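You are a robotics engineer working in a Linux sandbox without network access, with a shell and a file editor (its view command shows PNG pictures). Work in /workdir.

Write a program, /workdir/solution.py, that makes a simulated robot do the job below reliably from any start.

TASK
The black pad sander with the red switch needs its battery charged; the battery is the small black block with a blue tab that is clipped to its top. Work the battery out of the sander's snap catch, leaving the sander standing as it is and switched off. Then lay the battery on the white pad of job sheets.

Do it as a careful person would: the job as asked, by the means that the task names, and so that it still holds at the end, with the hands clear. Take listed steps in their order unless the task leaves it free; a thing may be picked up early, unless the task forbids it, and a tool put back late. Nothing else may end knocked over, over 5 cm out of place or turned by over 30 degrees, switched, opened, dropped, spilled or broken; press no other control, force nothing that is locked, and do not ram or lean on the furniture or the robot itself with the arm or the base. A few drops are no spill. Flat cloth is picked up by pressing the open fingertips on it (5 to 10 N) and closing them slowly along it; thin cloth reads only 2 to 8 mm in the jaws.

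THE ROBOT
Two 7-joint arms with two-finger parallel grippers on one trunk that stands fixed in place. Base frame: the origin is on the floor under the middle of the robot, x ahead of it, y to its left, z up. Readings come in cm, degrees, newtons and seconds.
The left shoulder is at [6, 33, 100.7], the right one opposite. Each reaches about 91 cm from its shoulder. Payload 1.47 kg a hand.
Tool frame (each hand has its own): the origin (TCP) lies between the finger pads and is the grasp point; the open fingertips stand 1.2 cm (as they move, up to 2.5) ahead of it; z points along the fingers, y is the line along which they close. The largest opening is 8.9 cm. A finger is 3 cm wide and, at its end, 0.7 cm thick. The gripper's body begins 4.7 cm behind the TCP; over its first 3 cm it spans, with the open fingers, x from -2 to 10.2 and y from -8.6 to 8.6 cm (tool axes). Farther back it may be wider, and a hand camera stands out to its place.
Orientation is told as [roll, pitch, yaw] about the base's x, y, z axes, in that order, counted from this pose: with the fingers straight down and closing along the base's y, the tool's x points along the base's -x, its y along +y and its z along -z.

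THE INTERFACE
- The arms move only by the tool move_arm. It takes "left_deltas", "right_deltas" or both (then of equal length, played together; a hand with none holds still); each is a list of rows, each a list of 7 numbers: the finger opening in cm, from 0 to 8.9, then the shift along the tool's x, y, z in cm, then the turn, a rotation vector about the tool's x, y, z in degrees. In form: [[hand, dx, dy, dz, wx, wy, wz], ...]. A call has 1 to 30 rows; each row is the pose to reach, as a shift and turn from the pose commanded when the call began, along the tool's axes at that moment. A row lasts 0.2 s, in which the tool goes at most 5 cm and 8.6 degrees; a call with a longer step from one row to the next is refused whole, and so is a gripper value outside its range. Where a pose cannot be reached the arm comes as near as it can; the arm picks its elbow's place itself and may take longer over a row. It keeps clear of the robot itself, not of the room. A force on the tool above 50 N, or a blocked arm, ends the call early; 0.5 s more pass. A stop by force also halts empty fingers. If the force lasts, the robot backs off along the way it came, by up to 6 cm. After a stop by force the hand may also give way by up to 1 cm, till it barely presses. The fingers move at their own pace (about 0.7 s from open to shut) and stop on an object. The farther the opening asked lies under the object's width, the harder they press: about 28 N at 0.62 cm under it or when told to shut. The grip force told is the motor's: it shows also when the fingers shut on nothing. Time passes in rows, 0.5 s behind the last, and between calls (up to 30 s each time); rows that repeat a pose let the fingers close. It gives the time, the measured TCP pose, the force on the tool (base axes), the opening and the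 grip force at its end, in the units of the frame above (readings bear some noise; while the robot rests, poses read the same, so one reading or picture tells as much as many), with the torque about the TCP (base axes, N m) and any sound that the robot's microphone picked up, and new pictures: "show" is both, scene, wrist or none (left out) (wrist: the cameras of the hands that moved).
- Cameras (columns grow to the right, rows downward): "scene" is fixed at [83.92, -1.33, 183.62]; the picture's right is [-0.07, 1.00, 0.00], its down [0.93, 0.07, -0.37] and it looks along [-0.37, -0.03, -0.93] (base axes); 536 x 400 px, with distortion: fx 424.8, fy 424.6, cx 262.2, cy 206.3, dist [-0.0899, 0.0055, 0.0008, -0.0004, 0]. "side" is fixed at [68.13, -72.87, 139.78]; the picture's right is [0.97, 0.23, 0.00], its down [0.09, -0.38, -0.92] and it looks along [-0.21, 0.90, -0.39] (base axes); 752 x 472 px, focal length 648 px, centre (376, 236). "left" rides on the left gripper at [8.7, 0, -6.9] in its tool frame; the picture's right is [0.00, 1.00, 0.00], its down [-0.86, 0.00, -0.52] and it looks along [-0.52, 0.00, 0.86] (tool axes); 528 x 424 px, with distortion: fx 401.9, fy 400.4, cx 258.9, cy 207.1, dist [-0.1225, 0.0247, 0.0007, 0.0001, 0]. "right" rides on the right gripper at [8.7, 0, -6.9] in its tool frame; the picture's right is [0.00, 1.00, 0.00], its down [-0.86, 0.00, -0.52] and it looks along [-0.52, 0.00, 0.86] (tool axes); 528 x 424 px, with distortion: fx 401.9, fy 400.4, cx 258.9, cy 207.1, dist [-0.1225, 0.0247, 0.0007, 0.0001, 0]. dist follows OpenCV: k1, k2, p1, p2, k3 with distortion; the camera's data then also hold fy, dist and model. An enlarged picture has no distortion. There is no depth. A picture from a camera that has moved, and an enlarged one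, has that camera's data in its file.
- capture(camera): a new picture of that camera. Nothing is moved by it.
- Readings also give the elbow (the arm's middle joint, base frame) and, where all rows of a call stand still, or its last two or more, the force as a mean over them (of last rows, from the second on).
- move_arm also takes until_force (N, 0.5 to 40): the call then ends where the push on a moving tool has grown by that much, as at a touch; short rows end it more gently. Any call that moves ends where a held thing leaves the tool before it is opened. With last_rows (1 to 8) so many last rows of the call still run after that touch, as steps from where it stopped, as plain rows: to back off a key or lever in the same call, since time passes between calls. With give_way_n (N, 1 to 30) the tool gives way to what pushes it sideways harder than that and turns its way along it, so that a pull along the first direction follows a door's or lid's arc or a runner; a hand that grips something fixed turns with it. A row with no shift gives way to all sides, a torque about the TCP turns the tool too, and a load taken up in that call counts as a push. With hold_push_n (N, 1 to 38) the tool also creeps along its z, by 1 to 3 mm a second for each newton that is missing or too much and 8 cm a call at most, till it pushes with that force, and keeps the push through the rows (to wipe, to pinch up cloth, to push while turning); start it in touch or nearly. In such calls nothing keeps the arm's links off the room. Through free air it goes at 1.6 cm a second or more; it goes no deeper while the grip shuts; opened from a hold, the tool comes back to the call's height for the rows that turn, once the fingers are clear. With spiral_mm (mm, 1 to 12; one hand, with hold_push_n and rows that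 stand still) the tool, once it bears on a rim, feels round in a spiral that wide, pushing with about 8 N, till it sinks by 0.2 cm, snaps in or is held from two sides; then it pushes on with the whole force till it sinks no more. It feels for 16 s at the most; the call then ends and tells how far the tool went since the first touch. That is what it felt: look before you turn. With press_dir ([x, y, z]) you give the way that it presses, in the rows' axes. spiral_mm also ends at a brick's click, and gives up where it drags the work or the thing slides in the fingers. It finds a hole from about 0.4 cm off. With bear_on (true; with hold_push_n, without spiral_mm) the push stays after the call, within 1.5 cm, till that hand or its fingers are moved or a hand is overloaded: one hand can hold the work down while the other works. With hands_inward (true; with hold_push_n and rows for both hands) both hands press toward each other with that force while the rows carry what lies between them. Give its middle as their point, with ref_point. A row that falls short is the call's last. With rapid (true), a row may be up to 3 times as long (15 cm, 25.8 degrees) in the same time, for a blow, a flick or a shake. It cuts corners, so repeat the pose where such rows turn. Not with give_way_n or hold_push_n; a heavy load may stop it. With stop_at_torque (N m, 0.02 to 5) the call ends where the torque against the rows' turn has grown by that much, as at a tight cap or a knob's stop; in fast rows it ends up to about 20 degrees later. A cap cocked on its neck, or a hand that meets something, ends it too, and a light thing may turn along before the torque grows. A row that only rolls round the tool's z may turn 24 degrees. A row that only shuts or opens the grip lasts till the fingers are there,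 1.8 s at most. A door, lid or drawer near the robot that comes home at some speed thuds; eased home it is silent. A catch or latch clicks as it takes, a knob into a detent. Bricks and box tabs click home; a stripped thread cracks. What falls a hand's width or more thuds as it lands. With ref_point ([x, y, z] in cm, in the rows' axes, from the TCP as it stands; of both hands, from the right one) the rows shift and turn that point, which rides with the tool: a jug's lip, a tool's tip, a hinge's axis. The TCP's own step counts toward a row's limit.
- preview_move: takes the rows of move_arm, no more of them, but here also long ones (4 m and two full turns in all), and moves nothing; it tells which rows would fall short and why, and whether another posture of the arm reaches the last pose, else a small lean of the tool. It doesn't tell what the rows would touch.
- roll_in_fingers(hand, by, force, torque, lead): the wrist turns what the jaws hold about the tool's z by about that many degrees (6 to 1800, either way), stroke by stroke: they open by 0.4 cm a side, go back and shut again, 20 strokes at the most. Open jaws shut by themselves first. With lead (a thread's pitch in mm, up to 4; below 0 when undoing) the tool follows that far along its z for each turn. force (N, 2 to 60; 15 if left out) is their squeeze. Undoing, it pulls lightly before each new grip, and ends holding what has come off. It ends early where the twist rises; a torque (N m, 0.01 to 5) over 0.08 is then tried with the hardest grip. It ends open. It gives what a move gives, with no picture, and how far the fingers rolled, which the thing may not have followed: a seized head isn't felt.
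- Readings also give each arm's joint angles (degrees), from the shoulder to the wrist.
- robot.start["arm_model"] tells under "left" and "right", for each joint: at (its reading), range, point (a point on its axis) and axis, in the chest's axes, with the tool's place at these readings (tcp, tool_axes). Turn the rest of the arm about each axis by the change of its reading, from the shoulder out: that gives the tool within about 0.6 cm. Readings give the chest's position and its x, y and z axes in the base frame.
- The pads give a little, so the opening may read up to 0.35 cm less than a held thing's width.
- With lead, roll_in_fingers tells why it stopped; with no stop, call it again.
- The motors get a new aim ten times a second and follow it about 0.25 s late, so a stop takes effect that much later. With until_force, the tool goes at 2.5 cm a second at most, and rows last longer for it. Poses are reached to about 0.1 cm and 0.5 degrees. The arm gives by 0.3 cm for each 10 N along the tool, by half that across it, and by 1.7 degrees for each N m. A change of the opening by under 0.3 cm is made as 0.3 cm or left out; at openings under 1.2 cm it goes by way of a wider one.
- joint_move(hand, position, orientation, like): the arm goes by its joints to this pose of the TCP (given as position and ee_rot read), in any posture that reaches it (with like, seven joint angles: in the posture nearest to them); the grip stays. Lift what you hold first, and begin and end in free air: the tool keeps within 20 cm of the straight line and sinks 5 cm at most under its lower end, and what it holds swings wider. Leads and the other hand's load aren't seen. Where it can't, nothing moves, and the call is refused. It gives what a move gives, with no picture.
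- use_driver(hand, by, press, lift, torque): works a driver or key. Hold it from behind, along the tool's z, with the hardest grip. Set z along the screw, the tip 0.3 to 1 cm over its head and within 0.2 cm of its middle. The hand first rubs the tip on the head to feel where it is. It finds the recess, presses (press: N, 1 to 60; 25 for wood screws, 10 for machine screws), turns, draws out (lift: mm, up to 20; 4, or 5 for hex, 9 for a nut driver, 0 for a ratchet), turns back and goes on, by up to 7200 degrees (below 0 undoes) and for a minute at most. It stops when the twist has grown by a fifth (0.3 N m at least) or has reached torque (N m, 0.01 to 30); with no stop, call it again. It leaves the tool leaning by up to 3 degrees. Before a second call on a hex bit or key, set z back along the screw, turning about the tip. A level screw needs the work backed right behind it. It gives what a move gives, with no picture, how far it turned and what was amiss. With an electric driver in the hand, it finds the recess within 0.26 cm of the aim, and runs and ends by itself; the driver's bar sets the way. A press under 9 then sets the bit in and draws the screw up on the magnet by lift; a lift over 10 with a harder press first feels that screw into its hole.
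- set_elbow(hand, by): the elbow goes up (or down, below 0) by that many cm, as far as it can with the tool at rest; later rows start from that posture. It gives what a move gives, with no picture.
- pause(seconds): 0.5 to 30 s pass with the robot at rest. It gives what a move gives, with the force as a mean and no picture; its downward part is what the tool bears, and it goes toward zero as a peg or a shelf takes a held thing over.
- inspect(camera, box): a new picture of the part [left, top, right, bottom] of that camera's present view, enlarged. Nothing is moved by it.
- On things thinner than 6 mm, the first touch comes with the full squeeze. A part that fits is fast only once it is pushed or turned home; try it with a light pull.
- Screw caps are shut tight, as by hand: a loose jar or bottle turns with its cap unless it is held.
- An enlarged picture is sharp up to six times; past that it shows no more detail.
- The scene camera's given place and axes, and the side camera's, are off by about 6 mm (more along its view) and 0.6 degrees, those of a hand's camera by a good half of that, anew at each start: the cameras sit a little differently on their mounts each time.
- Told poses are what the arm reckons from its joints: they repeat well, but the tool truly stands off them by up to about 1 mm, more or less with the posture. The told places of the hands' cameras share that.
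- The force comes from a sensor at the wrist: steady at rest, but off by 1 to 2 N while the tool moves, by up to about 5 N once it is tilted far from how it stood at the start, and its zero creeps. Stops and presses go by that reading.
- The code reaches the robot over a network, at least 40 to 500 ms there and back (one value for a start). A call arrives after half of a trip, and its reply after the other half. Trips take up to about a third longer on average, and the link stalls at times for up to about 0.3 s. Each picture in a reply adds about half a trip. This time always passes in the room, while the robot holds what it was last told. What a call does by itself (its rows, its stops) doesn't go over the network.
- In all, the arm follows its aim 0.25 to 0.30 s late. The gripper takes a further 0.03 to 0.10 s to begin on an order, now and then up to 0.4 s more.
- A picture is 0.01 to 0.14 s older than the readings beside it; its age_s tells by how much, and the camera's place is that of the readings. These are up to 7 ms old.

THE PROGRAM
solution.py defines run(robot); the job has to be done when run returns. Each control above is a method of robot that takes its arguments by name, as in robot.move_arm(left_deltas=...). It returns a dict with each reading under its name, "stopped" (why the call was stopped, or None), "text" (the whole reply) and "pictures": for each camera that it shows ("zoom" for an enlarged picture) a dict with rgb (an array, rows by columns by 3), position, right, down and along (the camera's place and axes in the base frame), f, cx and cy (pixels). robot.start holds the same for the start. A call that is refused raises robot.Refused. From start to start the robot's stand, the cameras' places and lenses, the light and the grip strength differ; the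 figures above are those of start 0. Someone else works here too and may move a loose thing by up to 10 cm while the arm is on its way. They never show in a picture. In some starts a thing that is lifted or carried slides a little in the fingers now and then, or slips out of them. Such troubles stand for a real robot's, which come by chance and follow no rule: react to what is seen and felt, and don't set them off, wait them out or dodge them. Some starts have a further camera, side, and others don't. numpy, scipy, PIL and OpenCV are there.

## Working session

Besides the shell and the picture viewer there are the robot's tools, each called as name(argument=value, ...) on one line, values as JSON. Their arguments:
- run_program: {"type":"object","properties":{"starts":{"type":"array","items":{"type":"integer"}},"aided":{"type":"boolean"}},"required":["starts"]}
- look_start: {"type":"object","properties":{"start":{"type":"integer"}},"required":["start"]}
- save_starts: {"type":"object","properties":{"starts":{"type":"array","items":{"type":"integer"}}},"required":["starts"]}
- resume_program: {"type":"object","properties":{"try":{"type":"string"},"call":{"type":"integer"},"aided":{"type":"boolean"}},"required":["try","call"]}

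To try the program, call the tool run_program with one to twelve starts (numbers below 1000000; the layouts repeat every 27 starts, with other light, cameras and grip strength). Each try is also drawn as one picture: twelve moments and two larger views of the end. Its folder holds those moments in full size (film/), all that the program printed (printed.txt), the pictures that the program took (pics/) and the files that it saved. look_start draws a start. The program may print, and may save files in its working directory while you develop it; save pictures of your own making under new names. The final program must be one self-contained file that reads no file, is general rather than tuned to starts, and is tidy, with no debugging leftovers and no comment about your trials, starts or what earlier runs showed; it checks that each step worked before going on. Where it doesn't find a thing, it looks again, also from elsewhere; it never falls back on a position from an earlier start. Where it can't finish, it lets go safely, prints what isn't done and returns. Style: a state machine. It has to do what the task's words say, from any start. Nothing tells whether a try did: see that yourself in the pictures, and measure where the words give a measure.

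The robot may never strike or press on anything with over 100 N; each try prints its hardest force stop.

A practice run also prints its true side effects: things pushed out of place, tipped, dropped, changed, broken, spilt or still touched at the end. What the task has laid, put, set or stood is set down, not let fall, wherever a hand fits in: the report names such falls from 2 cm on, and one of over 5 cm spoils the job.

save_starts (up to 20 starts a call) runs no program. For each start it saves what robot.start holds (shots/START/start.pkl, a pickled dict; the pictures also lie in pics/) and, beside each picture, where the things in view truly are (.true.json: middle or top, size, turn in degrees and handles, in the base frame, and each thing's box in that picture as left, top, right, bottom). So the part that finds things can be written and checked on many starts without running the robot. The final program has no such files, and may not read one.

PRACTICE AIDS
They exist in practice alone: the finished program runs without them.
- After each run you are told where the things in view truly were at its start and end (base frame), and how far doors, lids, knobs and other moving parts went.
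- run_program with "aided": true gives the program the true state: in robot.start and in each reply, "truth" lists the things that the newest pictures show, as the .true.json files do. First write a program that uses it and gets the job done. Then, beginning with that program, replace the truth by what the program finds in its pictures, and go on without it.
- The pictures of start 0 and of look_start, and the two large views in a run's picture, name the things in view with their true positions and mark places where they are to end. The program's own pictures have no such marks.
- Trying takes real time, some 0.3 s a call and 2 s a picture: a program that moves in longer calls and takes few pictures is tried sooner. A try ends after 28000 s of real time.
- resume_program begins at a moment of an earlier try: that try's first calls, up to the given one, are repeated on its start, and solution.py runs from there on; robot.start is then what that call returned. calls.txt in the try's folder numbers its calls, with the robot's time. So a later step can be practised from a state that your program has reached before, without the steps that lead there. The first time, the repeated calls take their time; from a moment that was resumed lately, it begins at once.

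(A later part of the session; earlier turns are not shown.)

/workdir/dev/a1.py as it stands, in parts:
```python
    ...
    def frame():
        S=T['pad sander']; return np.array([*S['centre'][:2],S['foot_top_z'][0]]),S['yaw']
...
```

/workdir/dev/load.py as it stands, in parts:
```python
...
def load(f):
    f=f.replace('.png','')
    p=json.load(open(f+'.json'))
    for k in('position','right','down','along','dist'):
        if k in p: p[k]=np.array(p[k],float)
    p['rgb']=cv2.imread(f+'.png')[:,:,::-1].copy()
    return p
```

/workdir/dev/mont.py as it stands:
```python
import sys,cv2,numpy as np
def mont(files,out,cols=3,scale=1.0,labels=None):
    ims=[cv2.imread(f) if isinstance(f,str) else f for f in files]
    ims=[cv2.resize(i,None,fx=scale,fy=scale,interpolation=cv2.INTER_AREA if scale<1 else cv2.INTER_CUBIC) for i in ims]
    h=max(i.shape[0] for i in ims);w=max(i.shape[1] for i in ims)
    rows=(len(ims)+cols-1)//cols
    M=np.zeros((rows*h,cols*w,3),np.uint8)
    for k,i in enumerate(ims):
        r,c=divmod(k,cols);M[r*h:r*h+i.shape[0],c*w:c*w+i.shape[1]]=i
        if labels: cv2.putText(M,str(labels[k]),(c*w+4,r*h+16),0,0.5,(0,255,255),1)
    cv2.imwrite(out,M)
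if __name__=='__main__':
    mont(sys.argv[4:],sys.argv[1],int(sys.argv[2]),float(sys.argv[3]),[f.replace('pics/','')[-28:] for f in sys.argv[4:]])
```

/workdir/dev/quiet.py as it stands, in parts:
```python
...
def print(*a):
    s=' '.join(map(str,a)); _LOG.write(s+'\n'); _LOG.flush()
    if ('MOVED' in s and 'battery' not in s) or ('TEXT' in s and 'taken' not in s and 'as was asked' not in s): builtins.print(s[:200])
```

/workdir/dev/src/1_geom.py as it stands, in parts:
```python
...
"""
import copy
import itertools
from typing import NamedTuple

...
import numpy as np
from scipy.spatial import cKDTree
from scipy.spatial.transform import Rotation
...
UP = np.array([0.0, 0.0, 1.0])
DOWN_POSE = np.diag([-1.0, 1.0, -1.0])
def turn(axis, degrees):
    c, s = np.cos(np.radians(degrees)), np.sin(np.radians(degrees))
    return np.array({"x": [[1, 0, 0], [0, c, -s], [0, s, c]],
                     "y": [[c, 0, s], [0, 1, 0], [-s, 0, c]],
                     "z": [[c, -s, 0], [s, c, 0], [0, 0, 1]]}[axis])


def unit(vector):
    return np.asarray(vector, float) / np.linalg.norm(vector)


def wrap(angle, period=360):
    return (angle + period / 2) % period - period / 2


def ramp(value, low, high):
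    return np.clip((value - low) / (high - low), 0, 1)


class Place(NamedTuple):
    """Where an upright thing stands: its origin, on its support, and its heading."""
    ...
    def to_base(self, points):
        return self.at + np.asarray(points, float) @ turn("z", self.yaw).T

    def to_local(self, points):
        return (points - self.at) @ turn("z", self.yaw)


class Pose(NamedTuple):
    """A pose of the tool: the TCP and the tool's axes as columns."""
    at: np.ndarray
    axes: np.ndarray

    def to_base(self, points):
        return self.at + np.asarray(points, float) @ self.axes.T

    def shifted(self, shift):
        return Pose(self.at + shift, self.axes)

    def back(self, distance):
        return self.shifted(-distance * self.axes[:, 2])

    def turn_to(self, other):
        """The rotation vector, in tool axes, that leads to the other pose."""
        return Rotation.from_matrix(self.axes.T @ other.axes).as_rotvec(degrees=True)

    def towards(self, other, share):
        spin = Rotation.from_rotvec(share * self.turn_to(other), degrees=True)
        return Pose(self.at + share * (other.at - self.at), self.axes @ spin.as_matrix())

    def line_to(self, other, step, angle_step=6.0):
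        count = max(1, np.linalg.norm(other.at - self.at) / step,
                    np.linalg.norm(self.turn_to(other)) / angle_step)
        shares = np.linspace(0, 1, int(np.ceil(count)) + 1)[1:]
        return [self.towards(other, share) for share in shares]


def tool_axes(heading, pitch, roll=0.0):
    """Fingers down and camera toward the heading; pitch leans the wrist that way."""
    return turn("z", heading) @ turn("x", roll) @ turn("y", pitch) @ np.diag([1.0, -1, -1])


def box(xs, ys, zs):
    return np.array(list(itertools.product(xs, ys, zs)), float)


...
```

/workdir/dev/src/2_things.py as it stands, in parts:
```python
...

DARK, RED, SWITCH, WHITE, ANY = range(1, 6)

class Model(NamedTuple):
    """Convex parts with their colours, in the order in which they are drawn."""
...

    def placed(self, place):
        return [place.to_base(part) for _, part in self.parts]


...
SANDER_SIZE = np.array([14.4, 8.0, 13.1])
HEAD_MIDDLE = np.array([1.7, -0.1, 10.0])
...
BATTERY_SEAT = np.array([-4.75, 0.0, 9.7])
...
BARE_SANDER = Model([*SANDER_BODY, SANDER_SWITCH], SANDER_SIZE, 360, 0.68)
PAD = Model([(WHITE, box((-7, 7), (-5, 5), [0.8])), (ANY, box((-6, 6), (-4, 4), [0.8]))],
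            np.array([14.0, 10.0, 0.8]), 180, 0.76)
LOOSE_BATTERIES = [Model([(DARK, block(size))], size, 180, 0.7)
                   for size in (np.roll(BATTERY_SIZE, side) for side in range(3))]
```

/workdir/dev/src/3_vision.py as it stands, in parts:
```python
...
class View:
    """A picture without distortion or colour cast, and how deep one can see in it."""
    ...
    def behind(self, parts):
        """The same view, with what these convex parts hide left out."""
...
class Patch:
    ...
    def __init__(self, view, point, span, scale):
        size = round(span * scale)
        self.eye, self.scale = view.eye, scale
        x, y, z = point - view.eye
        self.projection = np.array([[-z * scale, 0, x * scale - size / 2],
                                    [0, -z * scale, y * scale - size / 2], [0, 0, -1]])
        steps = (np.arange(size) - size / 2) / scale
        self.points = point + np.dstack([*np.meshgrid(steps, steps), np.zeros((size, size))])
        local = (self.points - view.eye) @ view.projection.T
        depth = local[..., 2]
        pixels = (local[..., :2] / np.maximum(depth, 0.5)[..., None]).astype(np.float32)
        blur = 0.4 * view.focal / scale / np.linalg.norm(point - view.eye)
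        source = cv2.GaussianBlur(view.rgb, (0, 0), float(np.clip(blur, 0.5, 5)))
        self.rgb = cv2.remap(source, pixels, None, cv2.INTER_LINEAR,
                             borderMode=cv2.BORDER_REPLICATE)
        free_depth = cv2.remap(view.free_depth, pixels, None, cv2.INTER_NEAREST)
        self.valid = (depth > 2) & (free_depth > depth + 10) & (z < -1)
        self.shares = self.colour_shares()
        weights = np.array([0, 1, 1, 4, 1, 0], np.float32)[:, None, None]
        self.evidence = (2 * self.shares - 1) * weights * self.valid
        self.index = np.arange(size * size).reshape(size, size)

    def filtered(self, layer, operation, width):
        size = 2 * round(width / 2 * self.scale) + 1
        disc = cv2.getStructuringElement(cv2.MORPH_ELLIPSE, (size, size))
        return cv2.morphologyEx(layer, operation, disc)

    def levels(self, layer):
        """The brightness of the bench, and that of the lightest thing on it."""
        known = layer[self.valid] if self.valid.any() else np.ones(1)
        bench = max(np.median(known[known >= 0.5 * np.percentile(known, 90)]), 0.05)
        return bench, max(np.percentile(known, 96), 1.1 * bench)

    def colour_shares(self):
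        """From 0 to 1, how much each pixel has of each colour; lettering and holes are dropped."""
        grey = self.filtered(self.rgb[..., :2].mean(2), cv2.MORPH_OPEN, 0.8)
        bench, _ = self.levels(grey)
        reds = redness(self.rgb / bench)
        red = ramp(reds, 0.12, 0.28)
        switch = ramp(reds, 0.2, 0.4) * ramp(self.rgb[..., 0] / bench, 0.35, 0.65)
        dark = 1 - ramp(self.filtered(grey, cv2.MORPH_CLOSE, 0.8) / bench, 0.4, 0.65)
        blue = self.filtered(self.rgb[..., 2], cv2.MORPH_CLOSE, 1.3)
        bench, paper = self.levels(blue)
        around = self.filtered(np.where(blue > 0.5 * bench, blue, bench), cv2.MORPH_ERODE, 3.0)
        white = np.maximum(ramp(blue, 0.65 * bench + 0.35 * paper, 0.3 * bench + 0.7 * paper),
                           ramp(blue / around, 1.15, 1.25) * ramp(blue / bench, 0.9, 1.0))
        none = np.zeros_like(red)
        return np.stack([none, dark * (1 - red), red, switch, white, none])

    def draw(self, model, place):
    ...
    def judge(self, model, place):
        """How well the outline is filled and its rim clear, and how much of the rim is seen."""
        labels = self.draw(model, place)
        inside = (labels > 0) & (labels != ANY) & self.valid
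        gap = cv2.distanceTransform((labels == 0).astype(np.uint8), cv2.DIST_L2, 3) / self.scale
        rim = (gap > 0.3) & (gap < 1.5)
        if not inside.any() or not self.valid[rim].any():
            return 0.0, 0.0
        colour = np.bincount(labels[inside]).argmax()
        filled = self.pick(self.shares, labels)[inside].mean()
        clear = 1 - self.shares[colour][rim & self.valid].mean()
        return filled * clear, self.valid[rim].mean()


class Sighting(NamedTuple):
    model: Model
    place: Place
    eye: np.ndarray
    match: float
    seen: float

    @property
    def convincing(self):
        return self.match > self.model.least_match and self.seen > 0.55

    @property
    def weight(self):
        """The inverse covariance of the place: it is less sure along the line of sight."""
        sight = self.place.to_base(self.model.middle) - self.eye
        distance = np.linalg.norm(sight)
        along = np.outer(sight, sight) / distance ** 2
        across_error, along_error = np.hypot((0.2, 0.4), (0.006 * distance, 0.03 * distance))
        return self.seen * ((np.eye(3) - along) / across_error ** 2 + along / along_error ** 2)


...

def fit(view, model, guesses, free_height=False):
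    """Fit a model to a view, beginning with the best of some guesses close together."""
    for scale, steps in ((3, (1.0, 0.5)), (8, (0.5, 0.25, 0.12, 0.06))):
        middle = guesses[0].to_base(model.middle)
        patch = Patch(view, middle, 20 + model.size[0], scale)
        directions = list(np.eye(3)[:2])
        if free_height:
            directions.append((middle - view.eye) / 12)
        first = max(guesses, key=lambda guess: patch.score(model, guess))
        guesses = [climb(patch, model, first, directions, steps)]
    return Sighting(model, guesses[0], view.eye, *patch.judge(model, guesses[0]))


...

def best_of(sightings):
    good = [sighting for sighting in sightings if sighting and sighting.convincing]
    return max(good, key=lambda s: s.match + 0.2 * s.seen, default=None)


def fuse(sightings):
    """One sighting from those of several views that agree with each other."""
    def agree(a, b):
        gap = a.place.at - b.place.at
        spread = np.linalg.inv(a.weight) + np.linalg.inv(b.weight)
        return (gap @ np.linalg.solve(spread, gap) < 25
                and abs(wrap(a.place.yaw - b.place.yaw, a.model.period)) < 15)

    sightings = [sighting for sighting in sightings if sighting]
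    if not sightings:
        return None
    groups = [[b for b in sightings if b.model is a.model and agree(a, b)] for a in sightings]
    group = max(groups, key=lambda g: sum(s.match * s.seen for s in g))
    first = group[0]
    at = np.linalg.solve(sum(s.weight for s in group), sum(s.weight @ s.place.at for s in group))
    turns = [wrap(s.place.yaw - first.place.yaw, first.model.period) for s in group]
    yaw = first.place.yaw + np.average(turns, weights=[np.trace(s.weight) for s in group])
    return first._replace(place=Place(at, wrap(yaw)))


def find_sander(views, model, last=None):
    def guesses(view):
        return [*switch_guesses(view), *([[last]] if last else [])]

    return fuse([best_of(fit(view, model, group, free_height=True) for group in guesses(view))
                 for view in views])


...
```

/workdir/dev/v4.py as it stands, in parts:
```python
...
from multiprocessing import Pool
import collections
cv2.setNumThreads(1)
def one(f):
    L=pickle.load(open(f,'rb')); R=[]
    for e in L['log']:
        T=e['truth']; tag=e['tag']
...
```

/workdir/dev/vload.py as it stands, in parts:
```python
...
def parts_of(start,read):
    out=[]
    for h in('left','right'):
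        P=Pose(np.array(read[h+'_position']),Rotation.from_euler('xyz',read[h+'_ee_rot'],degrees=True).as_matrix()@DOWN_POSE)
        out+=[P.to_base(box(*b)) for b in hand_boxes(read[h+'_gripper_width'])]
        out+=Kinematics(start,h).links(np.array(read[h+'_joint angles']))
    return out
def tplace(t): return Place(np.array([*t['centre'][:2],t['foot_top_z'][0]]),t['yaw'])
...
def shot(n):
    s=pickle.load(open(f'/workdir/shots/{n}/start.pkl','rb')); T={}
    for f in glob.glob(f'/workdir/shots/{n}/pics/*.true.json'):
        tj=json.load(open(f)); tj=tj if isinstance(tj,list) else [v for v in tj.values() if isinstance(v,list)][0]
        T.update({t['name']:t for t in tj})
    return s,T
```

View /workdir/dev/m1.png

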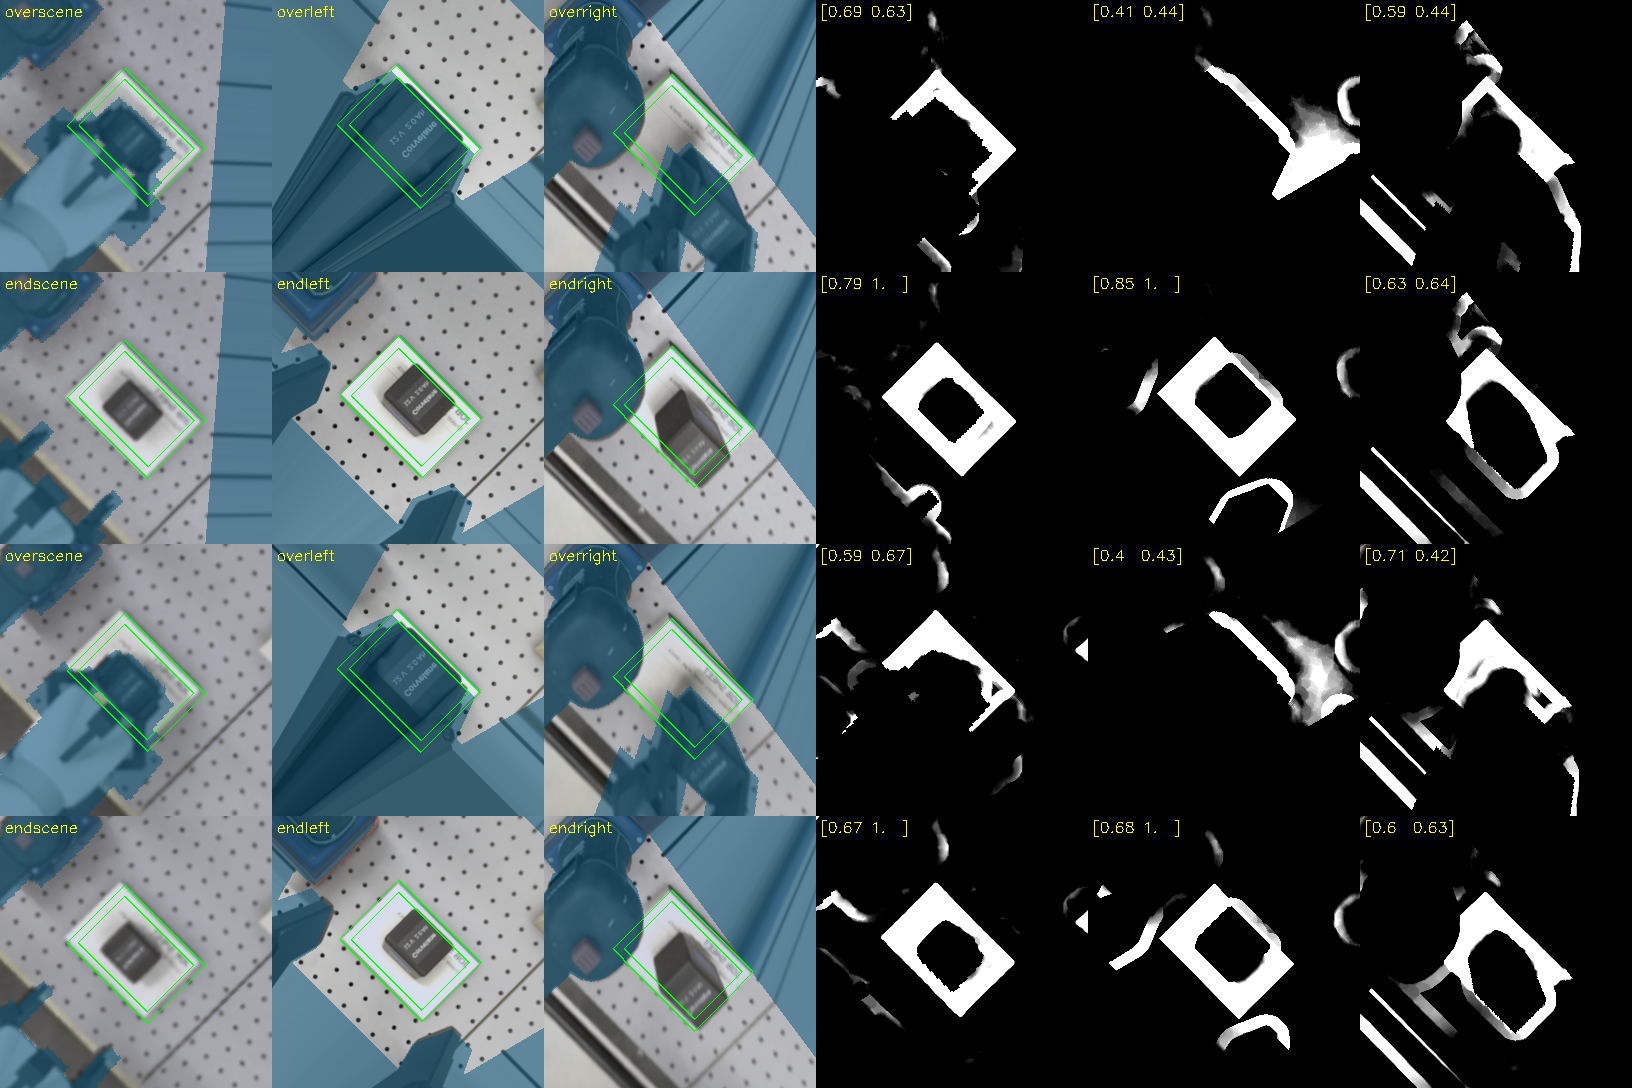

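```bash
cd /workdir/dev && python3 - <<'E'
s=open('src/3_vision.py').read()
s=s.replace('''        blue = self.filtered(self.rgb[..., 2], cv2.MORPH_CLOSE, 1.3)
        bench, paper = self.levels(blue)
        around = self.filtered(np.where(blue > 0.5 * bench, blue, bench), cv2.MORPH_ERODE, 3.0)
        white = np.maximum(ramp(blue, 0.65 * bench + 0.35 * paper, 0.3 * bench + 0.7 * paper),
                           ramp(blue / around, 1.15, 1.25) * ramp(blue / bench, 0.9, 1.0))
        none = np.zeros_like(red)
        return np.stack([none, dark * (1 - red), red, switch, white, none])
''','''        blue = self.filtered(self.rgb[..., 2], cv2.MORPH_CLOSE, 0.8)
        bench, paper = self.levels(blue)
        white = ramp((blue - bench) / (paper - bench), W0, W1)
        return np.stack([np.zeros_like(red), dark * (1 - red), red, switch, white])
''')
s=s.replace("np.array([0, 1, 1, 4, 1, 0], np.float32)","np.array([0, 1, 1, 4, 1], np.float32)")
s=s.replace("inside = (labels > 0) & (labels != ANY) & self.valid","inside = (labels > 0) & self.valid")
open('src/3_vision.py','w').write(s)
s=open('src/2_things.py').read()
s=s.replace("DARK, RED, SWITCH, WHITE, ANY = range(1, 6)","DARK, RED, SWITCH, WHITE = range(1, 5)")
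s=s.replace("PAD = Model([(WHITE, box((-7, 7), (-5, 5), [0.8])), (ANY, box((-6, 6), (-4, 4), [0.8]))],\n            np.array([14.0, 10.0, 0.8]), 180, 0.76)","PAD = Model([(WHITE, box((-7, 7), (-5, 5), [0.8]))], np.array([14.0, 10.0, 0.8]), 180, 0.76)")
open('src/2_things.py','w').write(s)
E
cat > v7.py <<'E'
import vload
from vload import *
from multiprocessing import Pool
cv2.setNumThreads(1)
vload.W0,vload.W1,G=map(float,sys.argv[1:4])
def one(f):
    L=pickle.load(open(f,'rb')); R={}; rng=np.random.default_rng(0)
    for e in L['log']:
        T=e['truth']; tag=e['tag']
        if tag not in('over','end','far'): continue
        P=tplace(T['pad sander']); D=tplace(T['pad of job sheets']); B=tplace(T['sander battery']); parts=parts_of(L['start'],e['read'])
        bat=LOOSE_BATTERIES[0].placed(B)
        if tag!='far': bat=[np.vstack([bat[0],Place(np.array([*B.at[:2],92.8]),B.yaw).to_base(box((-2.5-G,2.5+G),(-3.1-G,3.1+G),[0]))])]
        for c,p in e['pics'].items():
            v=View(p,parts).behind(BARE_SANDER.placed(P)+bat)
            s=fit(v,PAD,[Place(D.at+[.3,-.3,0],D.yaw)])
            R[tag,c]=(s.match,s.seen,np.linalg.norm(s.place.at-D.at))
            if tag=='over':
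                w=[]
                for k in range(6):
                    q=Place(D.at+turn('z',rng.uniform(0,360))@[rng.uniform(3.5,10),0,0],D.yaw)
                    s=fit(v,PAD,[q])
                    if np.linalg.norm(s.place.at-q.at)<2 and s.seen>.25: w.append(s.match)
                R['wrong',c]=(max(w,default=0),0,0)
    return R
with Pool(2) as p: R=p.map(one,sorted(glob.glob('/workdir/runs/0[01][0-9]_start*/log.pkl')))
for k in R[0]:
    a=np.array([r[k] for r in R]); print(k,'match',np.percentile(a[:,0],[0,10,50,90,100]),'seen',np.percentile(a[:,1],[0,10,50]),'err',np.percentile(a[:,2],[50,90,100]))
E
for a in "0.35 0.7 1.5" "0.15 0.5 1.5"; do echo $a; python3 v7.py $a; done
```

```text
0.35 0.7 1.5
('far', 'scene') match [0.9  0.92 0.93 0.96 0.97] seen [0.93 0.98 1.  ] err [0.83 1.56 1.99]
('far', 'left') match [0.93 0.94 0.96 0.97 0.99] seen [0.57 0.59 0.63] err [0.39 0.69 0.98]
('far', 'right') match [0.89 0.9  0.91 0.93 0.94] seen [0.6  0.67 0.72] err [0.55 1.   1.49]
('over', 'scene') match [0.6  0.69 0.88 0.96 0.99] seen [0.47 0.53 0.61] err [0.82 1.56 1.72]
('wrong', 'scene') match [0.   0.   0.   0.13 0.33] seen [0. 0. 0.] err [0. 0. 0.]
('over', 'left') match [0.   0.57 0.77 0.9  0.93] seen [0.   0.33 0.42] err [0.45 1.19 9.7 ]
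('wrong', 'left') match [0. 0. 0. 0. 0.] seen [0. 0. 0.] err [0. 0. 0.]
('over', 'right') match [0.4  0.47 0.73 0.87 0.91] seen [0.35 0.4  0.44] err [0.52 0.9  1.8 ]
('wrong', 'right') match [0.   0.   0.   0.54 0.62] seen [0. 0. 0.] err [0. 0. 0.]
('end', 'scene') match [0.6  0.75 0.84 0.88 0.93] seen [0.61 0.8  0.99] err [0.93 1.51 1.68]
('end', 'left') match [0.78 0.79 0.87 0.9  0.91] seen [1. 1. 1.] err [0.25 0.52 0.67]
('end', 'right') match [0.61 0.69 0.77 0.87 0.9 ] seen [0.56 0.59 0.68] err [0.46 0.84 1.1 ]
0.15 0.5 1.5
('far', 'scene') match [0.93 0.95 0.96 0.98 0.98] seen [0.93 0.97 1.  ] err [0.93 1.57 1.89]
('far', 'left') match [0.95 0.95 0.97 0.98 1.  ] seen [0.58 0.6  0.64] err [0.35 0.65 0.88]
('far', 'right') match [0.89 0.92 0.94 0.95 0.97] seen [0.6  0.66 0.71] err [0.51 1.   1.34]
('over', 'scene') match [0.61 0.74 0.89 0.96 0.97] seen [0.47 0.53 0.61] err [0.87 1.51 1.77]
('wrong', 'scene') match [0.   0.   0.   0.36 0.48] seen [0. 0. 0.] err [0. 0. 0.]
('over', 'left') match [0.38 0.5  0.7  0.87 0.9 ] seen [0.16 0.31 0.43] err [ 0.64  1.66 12.16]
('wrong', 'left') match [0.   0.   0.   0.   0.23] seen [0. 0. 0.] err [0. 0. 0.]
('over', 'right') match [0.4  0.54 0.79 0.92 0.94] seen [0.35 0.4  0.43] err [0.49 0.95 1.18]
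('wrong', 'right') match [0.   0.   0.   0.56 0.64] seen [0. 0. 0.] err [0. 0. 0.]
('end', 'scene') match [0.72 0.81 0.91 0.93 0.96] seen [0.73 0.81 0.99] err [0.95 1.49 1.77]
('end', 'left') match [0.81 0.82 0.89 0.94 0.94] seen [1. 1. 1.] err [0.25 0.53 0.67]
('end', 'right') match [0.6  0.7  0.82 0.9  0.94] seen [0.58 0.6  0.66] err [0.44 0.84 1.01]
```

```bash
cd /workdir/dev && python3 - <<'E'
s=open('src/3_vision.py').read()
s=s.replace("W0, W1","0.2, 0.55")
s=s.replace('''    @property
    def convincing(self):
        return self.match > self.model.least_match and self.seen > 0.55
''','''    def convinces(self, expected):
        """A glimpse confirms a thing where it is expected; elsewhere it takes a good view."""
        if expected and np.linalg.norm(self.place.at - expected.at) < 2:
            return self.match > 0.65 and self.seen > 0.3
        return self.match > self.model.least_match and self.seen > 0.55
''')
s=s.replace('''    for scale, steps in ((3, (1.0, 0.5)), (8, (0.5, 0.25, 0.12, 0.06))):
''','''    coarse, fine = (3, (1.0, 0.5)), (8, (0.5, 0.25, 0.12, 0.06))
    for scale, steps in (coarse, fine) if len(guesses) > 1 else (fine,):
''').replace("def fit(view, model, guesses, free_height=False):","def fit(view, model, guesses, free_height):")
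a=s.index('def best_of'); b=s.index('def fuse')
s=s[:a]+s[b:]
s=s.replace('''    sightings = [sighting for sighting in sightings if sighting]
    if not sightings:
        return None
''','')
a=s.index('def find_sander')
s=s[:a]+'''def locate(views, models, last, guess=None, free_height=False):
    """The sighting of a thing, looked for at its last place and at the guesses; else None."""
    sightings = []
    for view in views:
        groups = ([[last]] if last else []) + (list(guess(view)) if guess else [])
        for model in models:
            fits = (fit(view, model, group, free_height) for group in groups)
            good = [sighting for sighting in fits if sighting.convinces(last)]
            sightings += sorted(good, key=lambda s: s.match + 0.2 * s.seen)[-1:]
    return fuse(sightings) if sightings else None


'''
open('src/3_vision.py','w').write(s)

s=open('src/1_geom.py').read()
s=s.replace("import copy\nimport itertools\nfrom typing","import collections\nimport copy\nimport enum\nimport itertools\nfrom typing")
s=s.replace("from scipy.spatial import cKDTree","from scipy.spatial import ConvexHull, cKDTree")
s=s.replace('''        return (points - self.at) @ turn("z", self.yaw)
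''','''        return (points - self.at) @ turn("z", self.yaw)

    def at_height(self, height):
        return Place(np.append(self.at[:2], height), self.yaw)

    def differs(self, other, shift, angle):
        return (np.linalg.norm((self.at - other.at)[:2]) > shift
                or abs(wrap(self.yaw - other.yaw)) > angle)
''')
a=s.index("    def line_to"); b=s.index("def tool_axes")
s=s[:a]+'''    def steps_to(self, other, step, angle_step=6.0):
        return int(np.ceil(max(1, np.linalg.norm(other.at - self.at) / step,
                               np.linalg.norm(self.turn_to(other)) / angle_step)))

    def line_to(self, other, count):
        return [self.towards(other, share) for share in np.linspace(0, 1, count + 1)[1:]]


'''+s[b:]
s=s.rstrip()+'''


def cloud(parts, spacing=0.8):
    """Points that fill convex parts."""
    points = []
    for part in parts:
        grid = box(*(np.linspace(low, high, int((high - low) / spacing) + 2)
                     for low, high in zip(part.min(0), part.max(0))))
        planes = ConvexHull(part).equations
        points += [part, grid[(grid @ planes[:, :3].T + planes[:, 3] < 0.01).all(1)]]
    return np.vstack(points)


'''
open('src/1_geom.py','w').write(s)
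E
cat > src/4_arm.py <<'E'
# ---------------------------------------------------------------- the robot

OPEN = 8.9


def hand_parts(opening):
    """The gripper, its camera and its fingers, as boxes in the tool's frame."""
    half = opening / 2
    tip = np.sqrt(5.5 ** 2 - (half - 0.9) ** 2) - 3.0
    parts = [box((-2.4, 2.4), (-5.2, 5.2), (-8.0, -4.6)),
             box((-3.8, 3.8), (-5.2, 5.2), (-16.0, -8.0)),
             box((-4.0, 4.0), (-4.0, 4.0), (-28.0, -16.0)),
             box((-5.8, -3.5), (-1.7, 1.7), (-12.2, -7.8)),
             box((3.5, 7.5), (-0.6, 0.6), (-13.0, -9.0)),
             box((7.0, 10.6), (-1.4, 1.4), (-10.4, -6.2))]
    finger = [box((-1.6, 1.6), (half, half + 1.5), (tip - 4.0, tip)),
              box((-1.6, 1.6), (half, half + 2.6), (-6.0, tip - 4.0)),
              box((-1.0, 1.0), (5.0, 6.8 + 0.4 * half), (-9.0, tip - 5.6))]
    return parts + finger + [part * (1, -1, 1) for part in finger]


class Kinematics:
    """Forward and inverse kinematics of one arm, from the robot's own arm model."""
    EASY_POSTURE = (30, 20, 0, 90, 0, 70)
    LIMIT_MARGIN = 10
    LEAST_ELBOW_BEND = 35

    def __init__(self, start, side):
        model = start["arm_model"][side]
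        self.zero, self.points = np.array(model["at"]), np.array(model["point"])
        self.joint_axes = np.array([unit(axis) for axis in model["axis"]])
        self.low, self.high = (np.array(model["range"]) + (self.LIMIT_MARGIN, -self.LIMIT_MARGIN)).T
        self.low[3] = self.LEAST_ELBOW_BEND
        tool = Rotation.from_matrix(np.array(model["tool_axes"]).T).as_matrix()
        self.tool = Pose(np.array(model["tcp"]), tool)
        self.chest = Pose(np.array(start["chest position"]), np.array(start["chest axes"]).T)
        self.shoulder = self.chest.to_base(self.points[0])

    def forward(self, angles):
        """The tool's pose, and a point and the axis of each joint."""
        link, points, axes = self.chest, [], []
        spins = Rotation.from_rotvec(self.joint_axes * (angles - self.zero)[:, None], degrees=True)
        for point, axis, spin in zip(self.points, self.joint_axes, spins.as_matrix()):
            points.append(link.to_base(point))
            axes.append(link.axes @ axis)
            link = Pose(link.to_base(point - spin @ point), link.axes @ spin)
        tool = Pose(link.to_base(self.tool.at), link.axes @ self.tool.axes)
        return tool, np.array(points), np.array(axes)

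    def inverse(self, goal, angles):
        """Angles near the given ones that reach the goal well within the limits, or None."""
        for _ in range(50):
            tool, points, axes = self.forward(angles)
            error = np.append(goal.at - tool.at, 20 * tool.axes @ np.radians(tool.turn_to(goal)))
            if np.linalg.norm(error) < 0.1:
                return angles
            jacobian = np.vstack([np.cross(axes, tool.at - points).T, 20 * axes.T])
            for _ in range(2):
                step = jacobian.T @ np.linalg.solve(jacobian @ jacobian.T + 2 * np.eye(6), error)
                jacobian[:, np.where(step > 0, angles >= self.high, angles <= self.low)] = 0
            step = np.degrees(step)
            angles = np.clip(angles + step / max(1, np.abs(step).max() / 15), self.low, self.high)
        return None

    def follows(self, path, angles):
        for pose in path:
            angles = self.inverse(pose, angles)
            if angles is None:
                return False
        return True

    def posture(self, path):
        """Easy angles for the path's first pose from which the rest can be followed, or None."""
        found = [self.inverse(path[0], np.array([*self.EASY_POSTURE, wrist], float))
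                 for wrist in (-120, 0, 120)]
        found = sorted((angles for angles in found if angles is not None),
                       key=lambda angles: np.abs(angles - (*self.EASY_POSTURE, 0))[:6].sum()
                       + 3 * max(0, abs(angles[6]) - 120))
        return next((angles for angles in found if self.follows(path[1:], angles)), None)

    def links(self, angles):
        """Convex parts that enclose the upper arm and the forearm."""
        _, points, _ = self.forward(angles)
        ball = np.vstack([7.5 * np.eye(3), -7.5 * np.eye(3), box(*[(-4.5, 4.5)] * 3)])
        return [np.vstack([points[a] + ball, points[b] + ball]) for a, b in ((1, 3), (3, 5))]


class Hand:
    """One arm with its gripper and camera."""

    def __init__(self, body, side):
        self.body, self.side = body, side
        self.arm = Kinematics(body.readings, side)
        self.opening = min(self.width, OPEN)
        self.home = self.pose

    def read(self, name):
        return np.array(self.body.readings[f"{self.side}_{name}"], float)

    @property
    def pose(self):
        spin = Rotation.from_euler("xyz", self.read("ee_rot"), degrees=True)
        return Pose(self.read("position"), spin.as_matrix() @ DOWN_POSE)

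    @property
    def width(self):
        return float(self.read("gripper_width"))

    @property
    def angles(self):
        return self.read("joint angles")

    @property
    def holds(self):
        return self.opening == 0 and self.width > 2.5

    def parts(self):
        pose = self.pose
        return [pose.to_base(part) for part in hand_parts(self.width)]

    def is_at(self, goal):
        return self.pose.steps_to(goal, step=0.7, angle_step=3.0) == 1

    def move(self, *path, **options):
        return self.body.move({self: path}, **options)

    def set_fingers(self, opening):
        self.opening = opening
        self.body.play({self: [self.pose] * 6})

    def rise(self, height):
        gap = height - self.pose.at[2]
        return gap < 1 or self.move(self.pose.shifted(gap * UP))

    def travel(self, goal, *onward):
        """Go to a pose high over the bench, in a posture that suits the poses to follow."""
        angles = self.arm.posture([goal, *onward])
        if angles is None or not self.rise(goal.at[2]):
            return False
        spin = Rotation.from_matrix(goal.axes @ DOWN_POSE).as_euler("xyz", degrees=True)
        try:
            self.body.call("joint_move", hand=self.side, position=goal.at.tolist(),
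                           orientation=spin.tolist(), like=angles.tolist())
        except self.body.robot.Refused:
            return self.move(goal)
        return self.is_at(goal)


class Body:
    """The robot's controls and its newest readings."""
    ROWS_PER_CALL = 30

    def __init__(self, robot):
        self.robot = robot
        self.readings = dict(robot.start)
        self.cameras = list(robot.start["pictures"])
        self.hands = [Hand(self, "left"), Hand(self, "right")]

    @property
    def stopped(self):
        return bool(self.readings["stopped"])

    def call(self, control, **arguments):
        self.readings.update(getattr(self.robot, control)(**arguments))

    def look(self, cameras=None):
        parts = [part for hand in self.hands for part in hand.parts() + hand.arm.links(hand.angles)]
        return [View(self.robot.capture(camera=camera)["pictures"][camera], parts)
                for camera in cameras or self.cameras]

    def play(self, poses, **options):
        """One call in which each hand goes through its poses, one a row."""
        for hand, own in poses.items():
            here = hand.pose
            rows = [[hand.opening, *(pose.at - here.at) @ here.axes, *here.turn_to(pose)]
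                    for pose in own]
            options[f"{hand.side}_deltas"] = np.array(rows).tolist()
        self.call("move_arm", **options)

    def move(self, paths, step=3.0, **options):
        """Move hands in step with each other through their waypoints; True if they arrive."""
        poses = {hand: [hand.pose] for hand in paths}
        for goals in zip(*paths.values()):
            legs = list(zip(poses.values(), goals))
            count = max(own[-1].steps_to(goal, step) for own, goal in legs)
            for own, goal in legs:
                own += own[-1].line_to(goal, count)
        for first in range(1, max(map(len, poses.values())), self.ROWS_PER_CALL):
            rows = {hand: own[first:first + self.ROWS_PER_CALL] for hand, own in poses.items()}
            self.play(rows, **options)
            if self.stopped or not all(hand.is_at(own[-1]) for hand, own in rows.items()):
                return False
        return True


E
cat > src/5_plan.py <<'E'
# ---------------------------------------------------------------- planning

HOLD_PITCH = 10     # the holding hand comes from above, leaning away from the battery
PULL_PITCH = -55    # the pulling hand comes from behind, with its camera on top
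HOLD_STAND_OFF = 7
PULL_STAND_OFF = 9
GRIP_HEIGHT = 2.6   # of the TCP over the battery's underside, which the fingertips just clear
HOVER = 3.0
HEADROOM = 23       # over the bench, from where a hand may swing freely
CLEARANCE = 1.0


def hold_pose(sander, roll):
    return Pose(sander.to_base(HEAD_MIDDLE), tool_axes(sander.yaw, HOLD_PITCH, roll)).back(0.6)


def hold_path(sander, roll):
    """Viewpoint, stand-off and grip of the hand that steadies the sander."""
    grip = hold_pose(sander, roll)
    return [hold_pose(sander, np.copysign(35, roll)).back(16), grip.back(HOLD_STAND_OFF), grip]


def battery_path(battery, heading, pitch):
    """Viewpoint, stand-off and grip for a battery, at a heading counted from its own."""
    axes = tool_axes(battery.yaw + heading, pitch)
    grip = Pose(battery.at + GRIP_HEIGHT * UP, axes).back(0.2)
    return [grip.back(12).shifted(4 * UP), grip.back(PULL_STAND_OFF), grip]


def seat(sander):
    return Place(sander.to_base(BATTERY_SEAT), sander.yaw)


def pull_path(sander):
    return battery_path(seat(sander), 0, PULL_PITCH)


def plan_grips(hands, sander):
    """Which hand holds, which pulls, and how far the holding one leans toward its shoulder."""
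    by_rank = sorted(hands, key=lambda hand: -sander.to_local(hand.arm.shoulder)[0])
    for holder, puller in (by_rank, by_rank[::-1]):
        if puller.arm.posture(pull_path(sander)) is None:
            continue
        side = -np.sign(sander.to_local(holder.arm.shoulder)[1])
        for roll in side * np.arange(6, 39, 4):
            if holder.arm.posture(hold_path(sander, roll)) is not None:
                return holder, puller, roll
    return None


def is_clear(path, points, obstacles):
    """Whether points that ride with the tool keep off the obstacles along the waypoints."""
    poses = [pose for a, b in zip(path, path[1:]) for pose in a.line_to(b, a.steps_to(b, 1.5))]
    return all(obstacles.query(pose.to_base(points), distance_upper_bound=CLEARANCE)[0].min()
               >= CLEARANCE for pose in reversed(poses))


def plan_pick(hands, battery, sander):
    """A hand and its path to a loose battery, clear of the sander; else None."""
    obstacles = cKDTree(sander.to_base(cloud(BARE_SANDER.shapes)))
    points = cloud(hand_parts(OPEN))
    for pitch, hand in itertools.product((-25, -40, -55, -10), hands):
        reach = battery.to_local(hand.arm.shoulder)
        outward = np.degrees(np.arctan2(-reach[1], -reach[0]))
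        for heading in sorted((0, 90, 180, 270), key=lambda angle: abs(wrap(angle - outward))):
            view, stand_off, grip = battery_path(battery, heading, pitch)
            above = view.shifted((sander.at[2] + HEADROOM - view.at[2]) * UP)
            path = [above, stand_off, grip]
            if (is_clear([*path, grip.shifted(HOVER * UP)], points, obstacles)
                    and hand.arm.posture(path) is not None):
                return hand, path
    return None


class Load(NamedTuple):
    """The battery in a hand: its model, and the tool's pose in the battery's frame."""
    hand: Hand
    model: Model
    grip: Pose

    @classmethod
    def taken(cls, hand, model, place):
        pose = hand.pose
        return cls(hand, model, Pose(place.to_local(pose.at), turn("z", -place.yaw) @ pose.axes))

    @property
    def place(self):
        pose = self.hand.pose
        spin = pose.axes @ self.grip.axes.T
        return Place(pose.at - spin @ self.grip.at, np.degrees(np.arctan2(spin[1, 0], spin[0, 0])))

    def pose_for(self, place):
        return Pose(place.to_base(self.grip.at), turn("z", place.yaw) @ self.grip.axes)

    def points(self):
        """Points of the hand and the battery, in the tool's frame."""
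        battery = (cloud(self.model.shapes) - self.grip.at) @ self.grip.axes
        return np.vstack([cloud(hand_parts(self.hand.width)), battery])


def margin_on_pad(model, battery, pad):
    """How far the battery's footprint stays inside the pad's edges."""
    corners = pad.to_local(model.placed(battery)[0])
    return (PAD.size[:2] / 2 - np.abs(corners[:, :2])).min()


def plan_carry(load, pad, sander, other_hand):
    """Waypoints that bring the battery just over the pad, as low as there is room; else None."""
    sander_points = sander.to_base(cloud(BARE_SANDER.shapes))
    obstacles = cKDTree(np.vstack([sander_points, cloud(other_hand.parts(), 1.5)]))
    points, open_points = load.points(), cloud(hand_parts(OPEN))
    here, battery = load.hand.pose, load.place
    aside = turn("z", sander.yaw) @ (0, np.copysign(12, sander.to_local(pad.at)[1]), 0)
    top = sander.at[2] + SANDER_SIZE[2] + 3
    options = itertools.product((0, 15, -15, 30, -30, 45, -45, 70, -70, 90, -90), (0, 2.5, -2.5))
    for swing, offset in sorted(options, key=lambda option: abs(option[0]) + 8 * abs(option[1])):
        spot = Place(pad.to_base((offset, 0, PAD.size[2])), battery.yaw + swing)
        down = load.pose_for(spot)
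        hover = down.shifted(HOVER * UP)
        if (margin_on_pad(load.model, spot, pad) < 0.8
                or not is_clear([hover, down, *way_out(down)], open_points, obstacles)):
            continue
        high = [load.pose_for(place.at_height(top)) for place in (battery, spot)]
        for route in ([hover], [here.shifted(aside), hover], [*high, hover]):
            if (is_clear([here, *route, down], points, obstacles)
                    and load.hand.arm.follows([*route, down], load.hand.angles)):
                return route
    return None


def way_out(grip):
    """How open fingers leave a battery that lies on something."""
    return [grip.back(4).shifted(2 * UP), grip.back(10).shifted(5 * UP)]


E
python3 - <<'E'
s=open('/workdir/dev/src/2_things.py').read()
s=s.replace('''    def placed(self, place):
        return [place.to_base(part) for _, part in self.parts]
''','''    @property
    def shapes(self):
        return [shape for _, shape in self.parts]

    def placed(self, place):
        return [place.to_base(shape) for shape in self.shapes]
''')
open('/workdir/dev/src/2_things.py','w').write(s)
s=open('/workdir/dev/vload.py').read()
s=s.replace("[P.to_base(box(*b)) for b in hand_boxes(read[h+'_gripper_width'])]","[P.to_base(b) for b in hand_parts(read[h+'_gripper_width'])]")
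open('/workdir/dev/vload.py','w').write(s)
E
cat > p1.py <<'E'
from vload import *
from multiprocessing import Pool
class R:
    def __init__(s,start): s.start=start
s,T=shot(0); print(s['arm_model']['left']['range'])
def one(a):
    n,d=a
    s,T=shot(n); b=Body(R(s)); P=tplace(T['pad sander']); P=Place(P.at+[*d,0],P.yaw); t=time.time()
    g=plan_grips(b.hands,P)
    if g is None: return f'{n} {d} NONE'
    h,p,r=g
    return f'{n} {d} {h.side} {r} {np.round(h.arm.posture(hold_path(P,r)))} {np.round(p.arm.posture(pull_path(P)))} {time.time()-t:.1f}'
with Pool(2) as p:
    for r in p.imap(one,[(n,d) for n in(0,1,2) for d in[(0,0),(10,0),(7,7),(7,-7),(0,10),(0,-10),(-10,0),(-7,-7)]]): print(r)
E
python3 p1.py
```

```text
[[-175.0, 175.0], [-116.0, 118.0], [-175.0, 175.0], [-3.0, 181.0], [-175.0, 175.0], [-95.0, 178.0], [-175.0, 175.0]]
0 (0, 0) right 10.0 [10.  5. -8. 91. 34. 68. 35.] [ 37.  -9.  -4. 122.  34.  16. -41.] 0.1
0 (10, 0) right 30.0 [ 0. 28.  2. 59. 31. 75. 40.] [ 29.   8.  -2. 101.  42.  23. -50.] 0.2
0 (7, 7) right 26.0 [ 6. 21.  4. 70. 29. 67. 45.] [ 26.  -3.  -5. 112.  48.  26. -59.] 0.2
0 (7, -7) right 22.0 [-2. 21. -5. 69. 36. 77. 31.] [ 27.   9.   8. 101.  26.  17. -32.] 0.2
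0 (0, 10) right 14.0 [14.  7.  0. 89. 30. 61. 46.] [ 19. -18.   1. 127.  49.  27. -60.] 0.1
0 (0, -10) right 6.0 [  5.   6. -16.  88.  37.  76.  25.] [ 35.   2.   6. 112.  15.  12. -17.] 0.0
0 (-10, 0) right 6.0 [ 22. -16. -16. 113.  28.  63.  39.] [ 40. -26.  -1. 138.  17.  14. -20.] 0.0
0 (-7, -7) right 6.0 [ 16.  -9. -21. 106.  32.  70.  30.] [ 39. -12.   4. 127.  12.  11. -12.] 0.0
1 (0, 0) right 6.0 [16. -2. -8. 99. 32. 63. 40.] [ 40. -19.  -8. 131.  31.  17. -39.] 0.0
1 (10, 0) right 22.0 [ 5. 19.  1. 72. 31. 69. 41.] [ 27.  -1.  -2. 111.  45.  23. -54.] 0.2
1 (7, 7) right 22.0 [20. 15. -7. 79. 32. 64. 46.] [ 19. -11.  -1. 120.  50.  29. -63.] 0.2
1 (7, -7) right 14.0 [ 4. 12. -7. 82. 35. 72. 33.] [ 31.  -0.   3. 112.  33.  16. -39.] 0.1
1 (0, 10) right 14.0 [24.  2. -5. 96. 29. 57. 51.] [ 16. -26.   0. 134.  50.  31. -63.] 0.1
1 (0, -10) right 6.0 [ 12.  -2. -17.  98.  34.  71.  29.] [ 38.  -8.   3. 122.  19.  12. -20.] 0.1
1 (-10, 0) right 6.0 [ 27. -22. -14. 119.  25.  60.  46.] [ 40. -37.  -1. 146.  16.  17. -20.] 0.0
1 (-7, -7) right 6.0 [ 22. -17. -19. 113.  28.  66.  36.] [ 40. -22.   3. 136.  13.  12. -13.] 0.0
2 (0, 0) right 6.0 [ 19. -10. -14. 107.  31.  65.  37.] [ 41. -21.  -3. 134.  22.  14. -26.] 0.0
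2 (10, 0) right 14.0 [ 6. 11. -5. 83. 34. 69. 36.] [ 33.  -4.  -1. 116.  38.  18. -45.] 0.1
2 (7, 7) right 14.0 [13.  6. -2. 91. 32. 63. 43.] [ 21. -15.   3. 125.  47.  24. -56.] 0.1
2 (7, -7) right 10.0 [  7.   5. -14.  90.  36.  73.  28.] [ 35.  -2.   4. 115.  22.  13. -25.] 0.1
2 (0, 10) right 6.0 [ 22.  -6.  -5. 105.  29.  58.  48.] [ 39. -32. -12. 140.  28.  21. -41.] 0.0
2 (0, -10) right 6.0 [ 15.  -9. -24. 104.  32.  73.  27.] [ 37.  -8.   7. 123.   5.  10.  -4.] 0.0
2 (-10, 0) right 6.0 [ 28. -31. -17. 125.  21.  62.  47.] [ 40. -38.   5. 147.  11.  16.  -8.] 0.0
2 (-7, -7) right 6.0 [ 23. -25. -24. 118.  23.  68.  36.] [ 38. -23.  10. 136.   4.  12.   0.] 0.0
```

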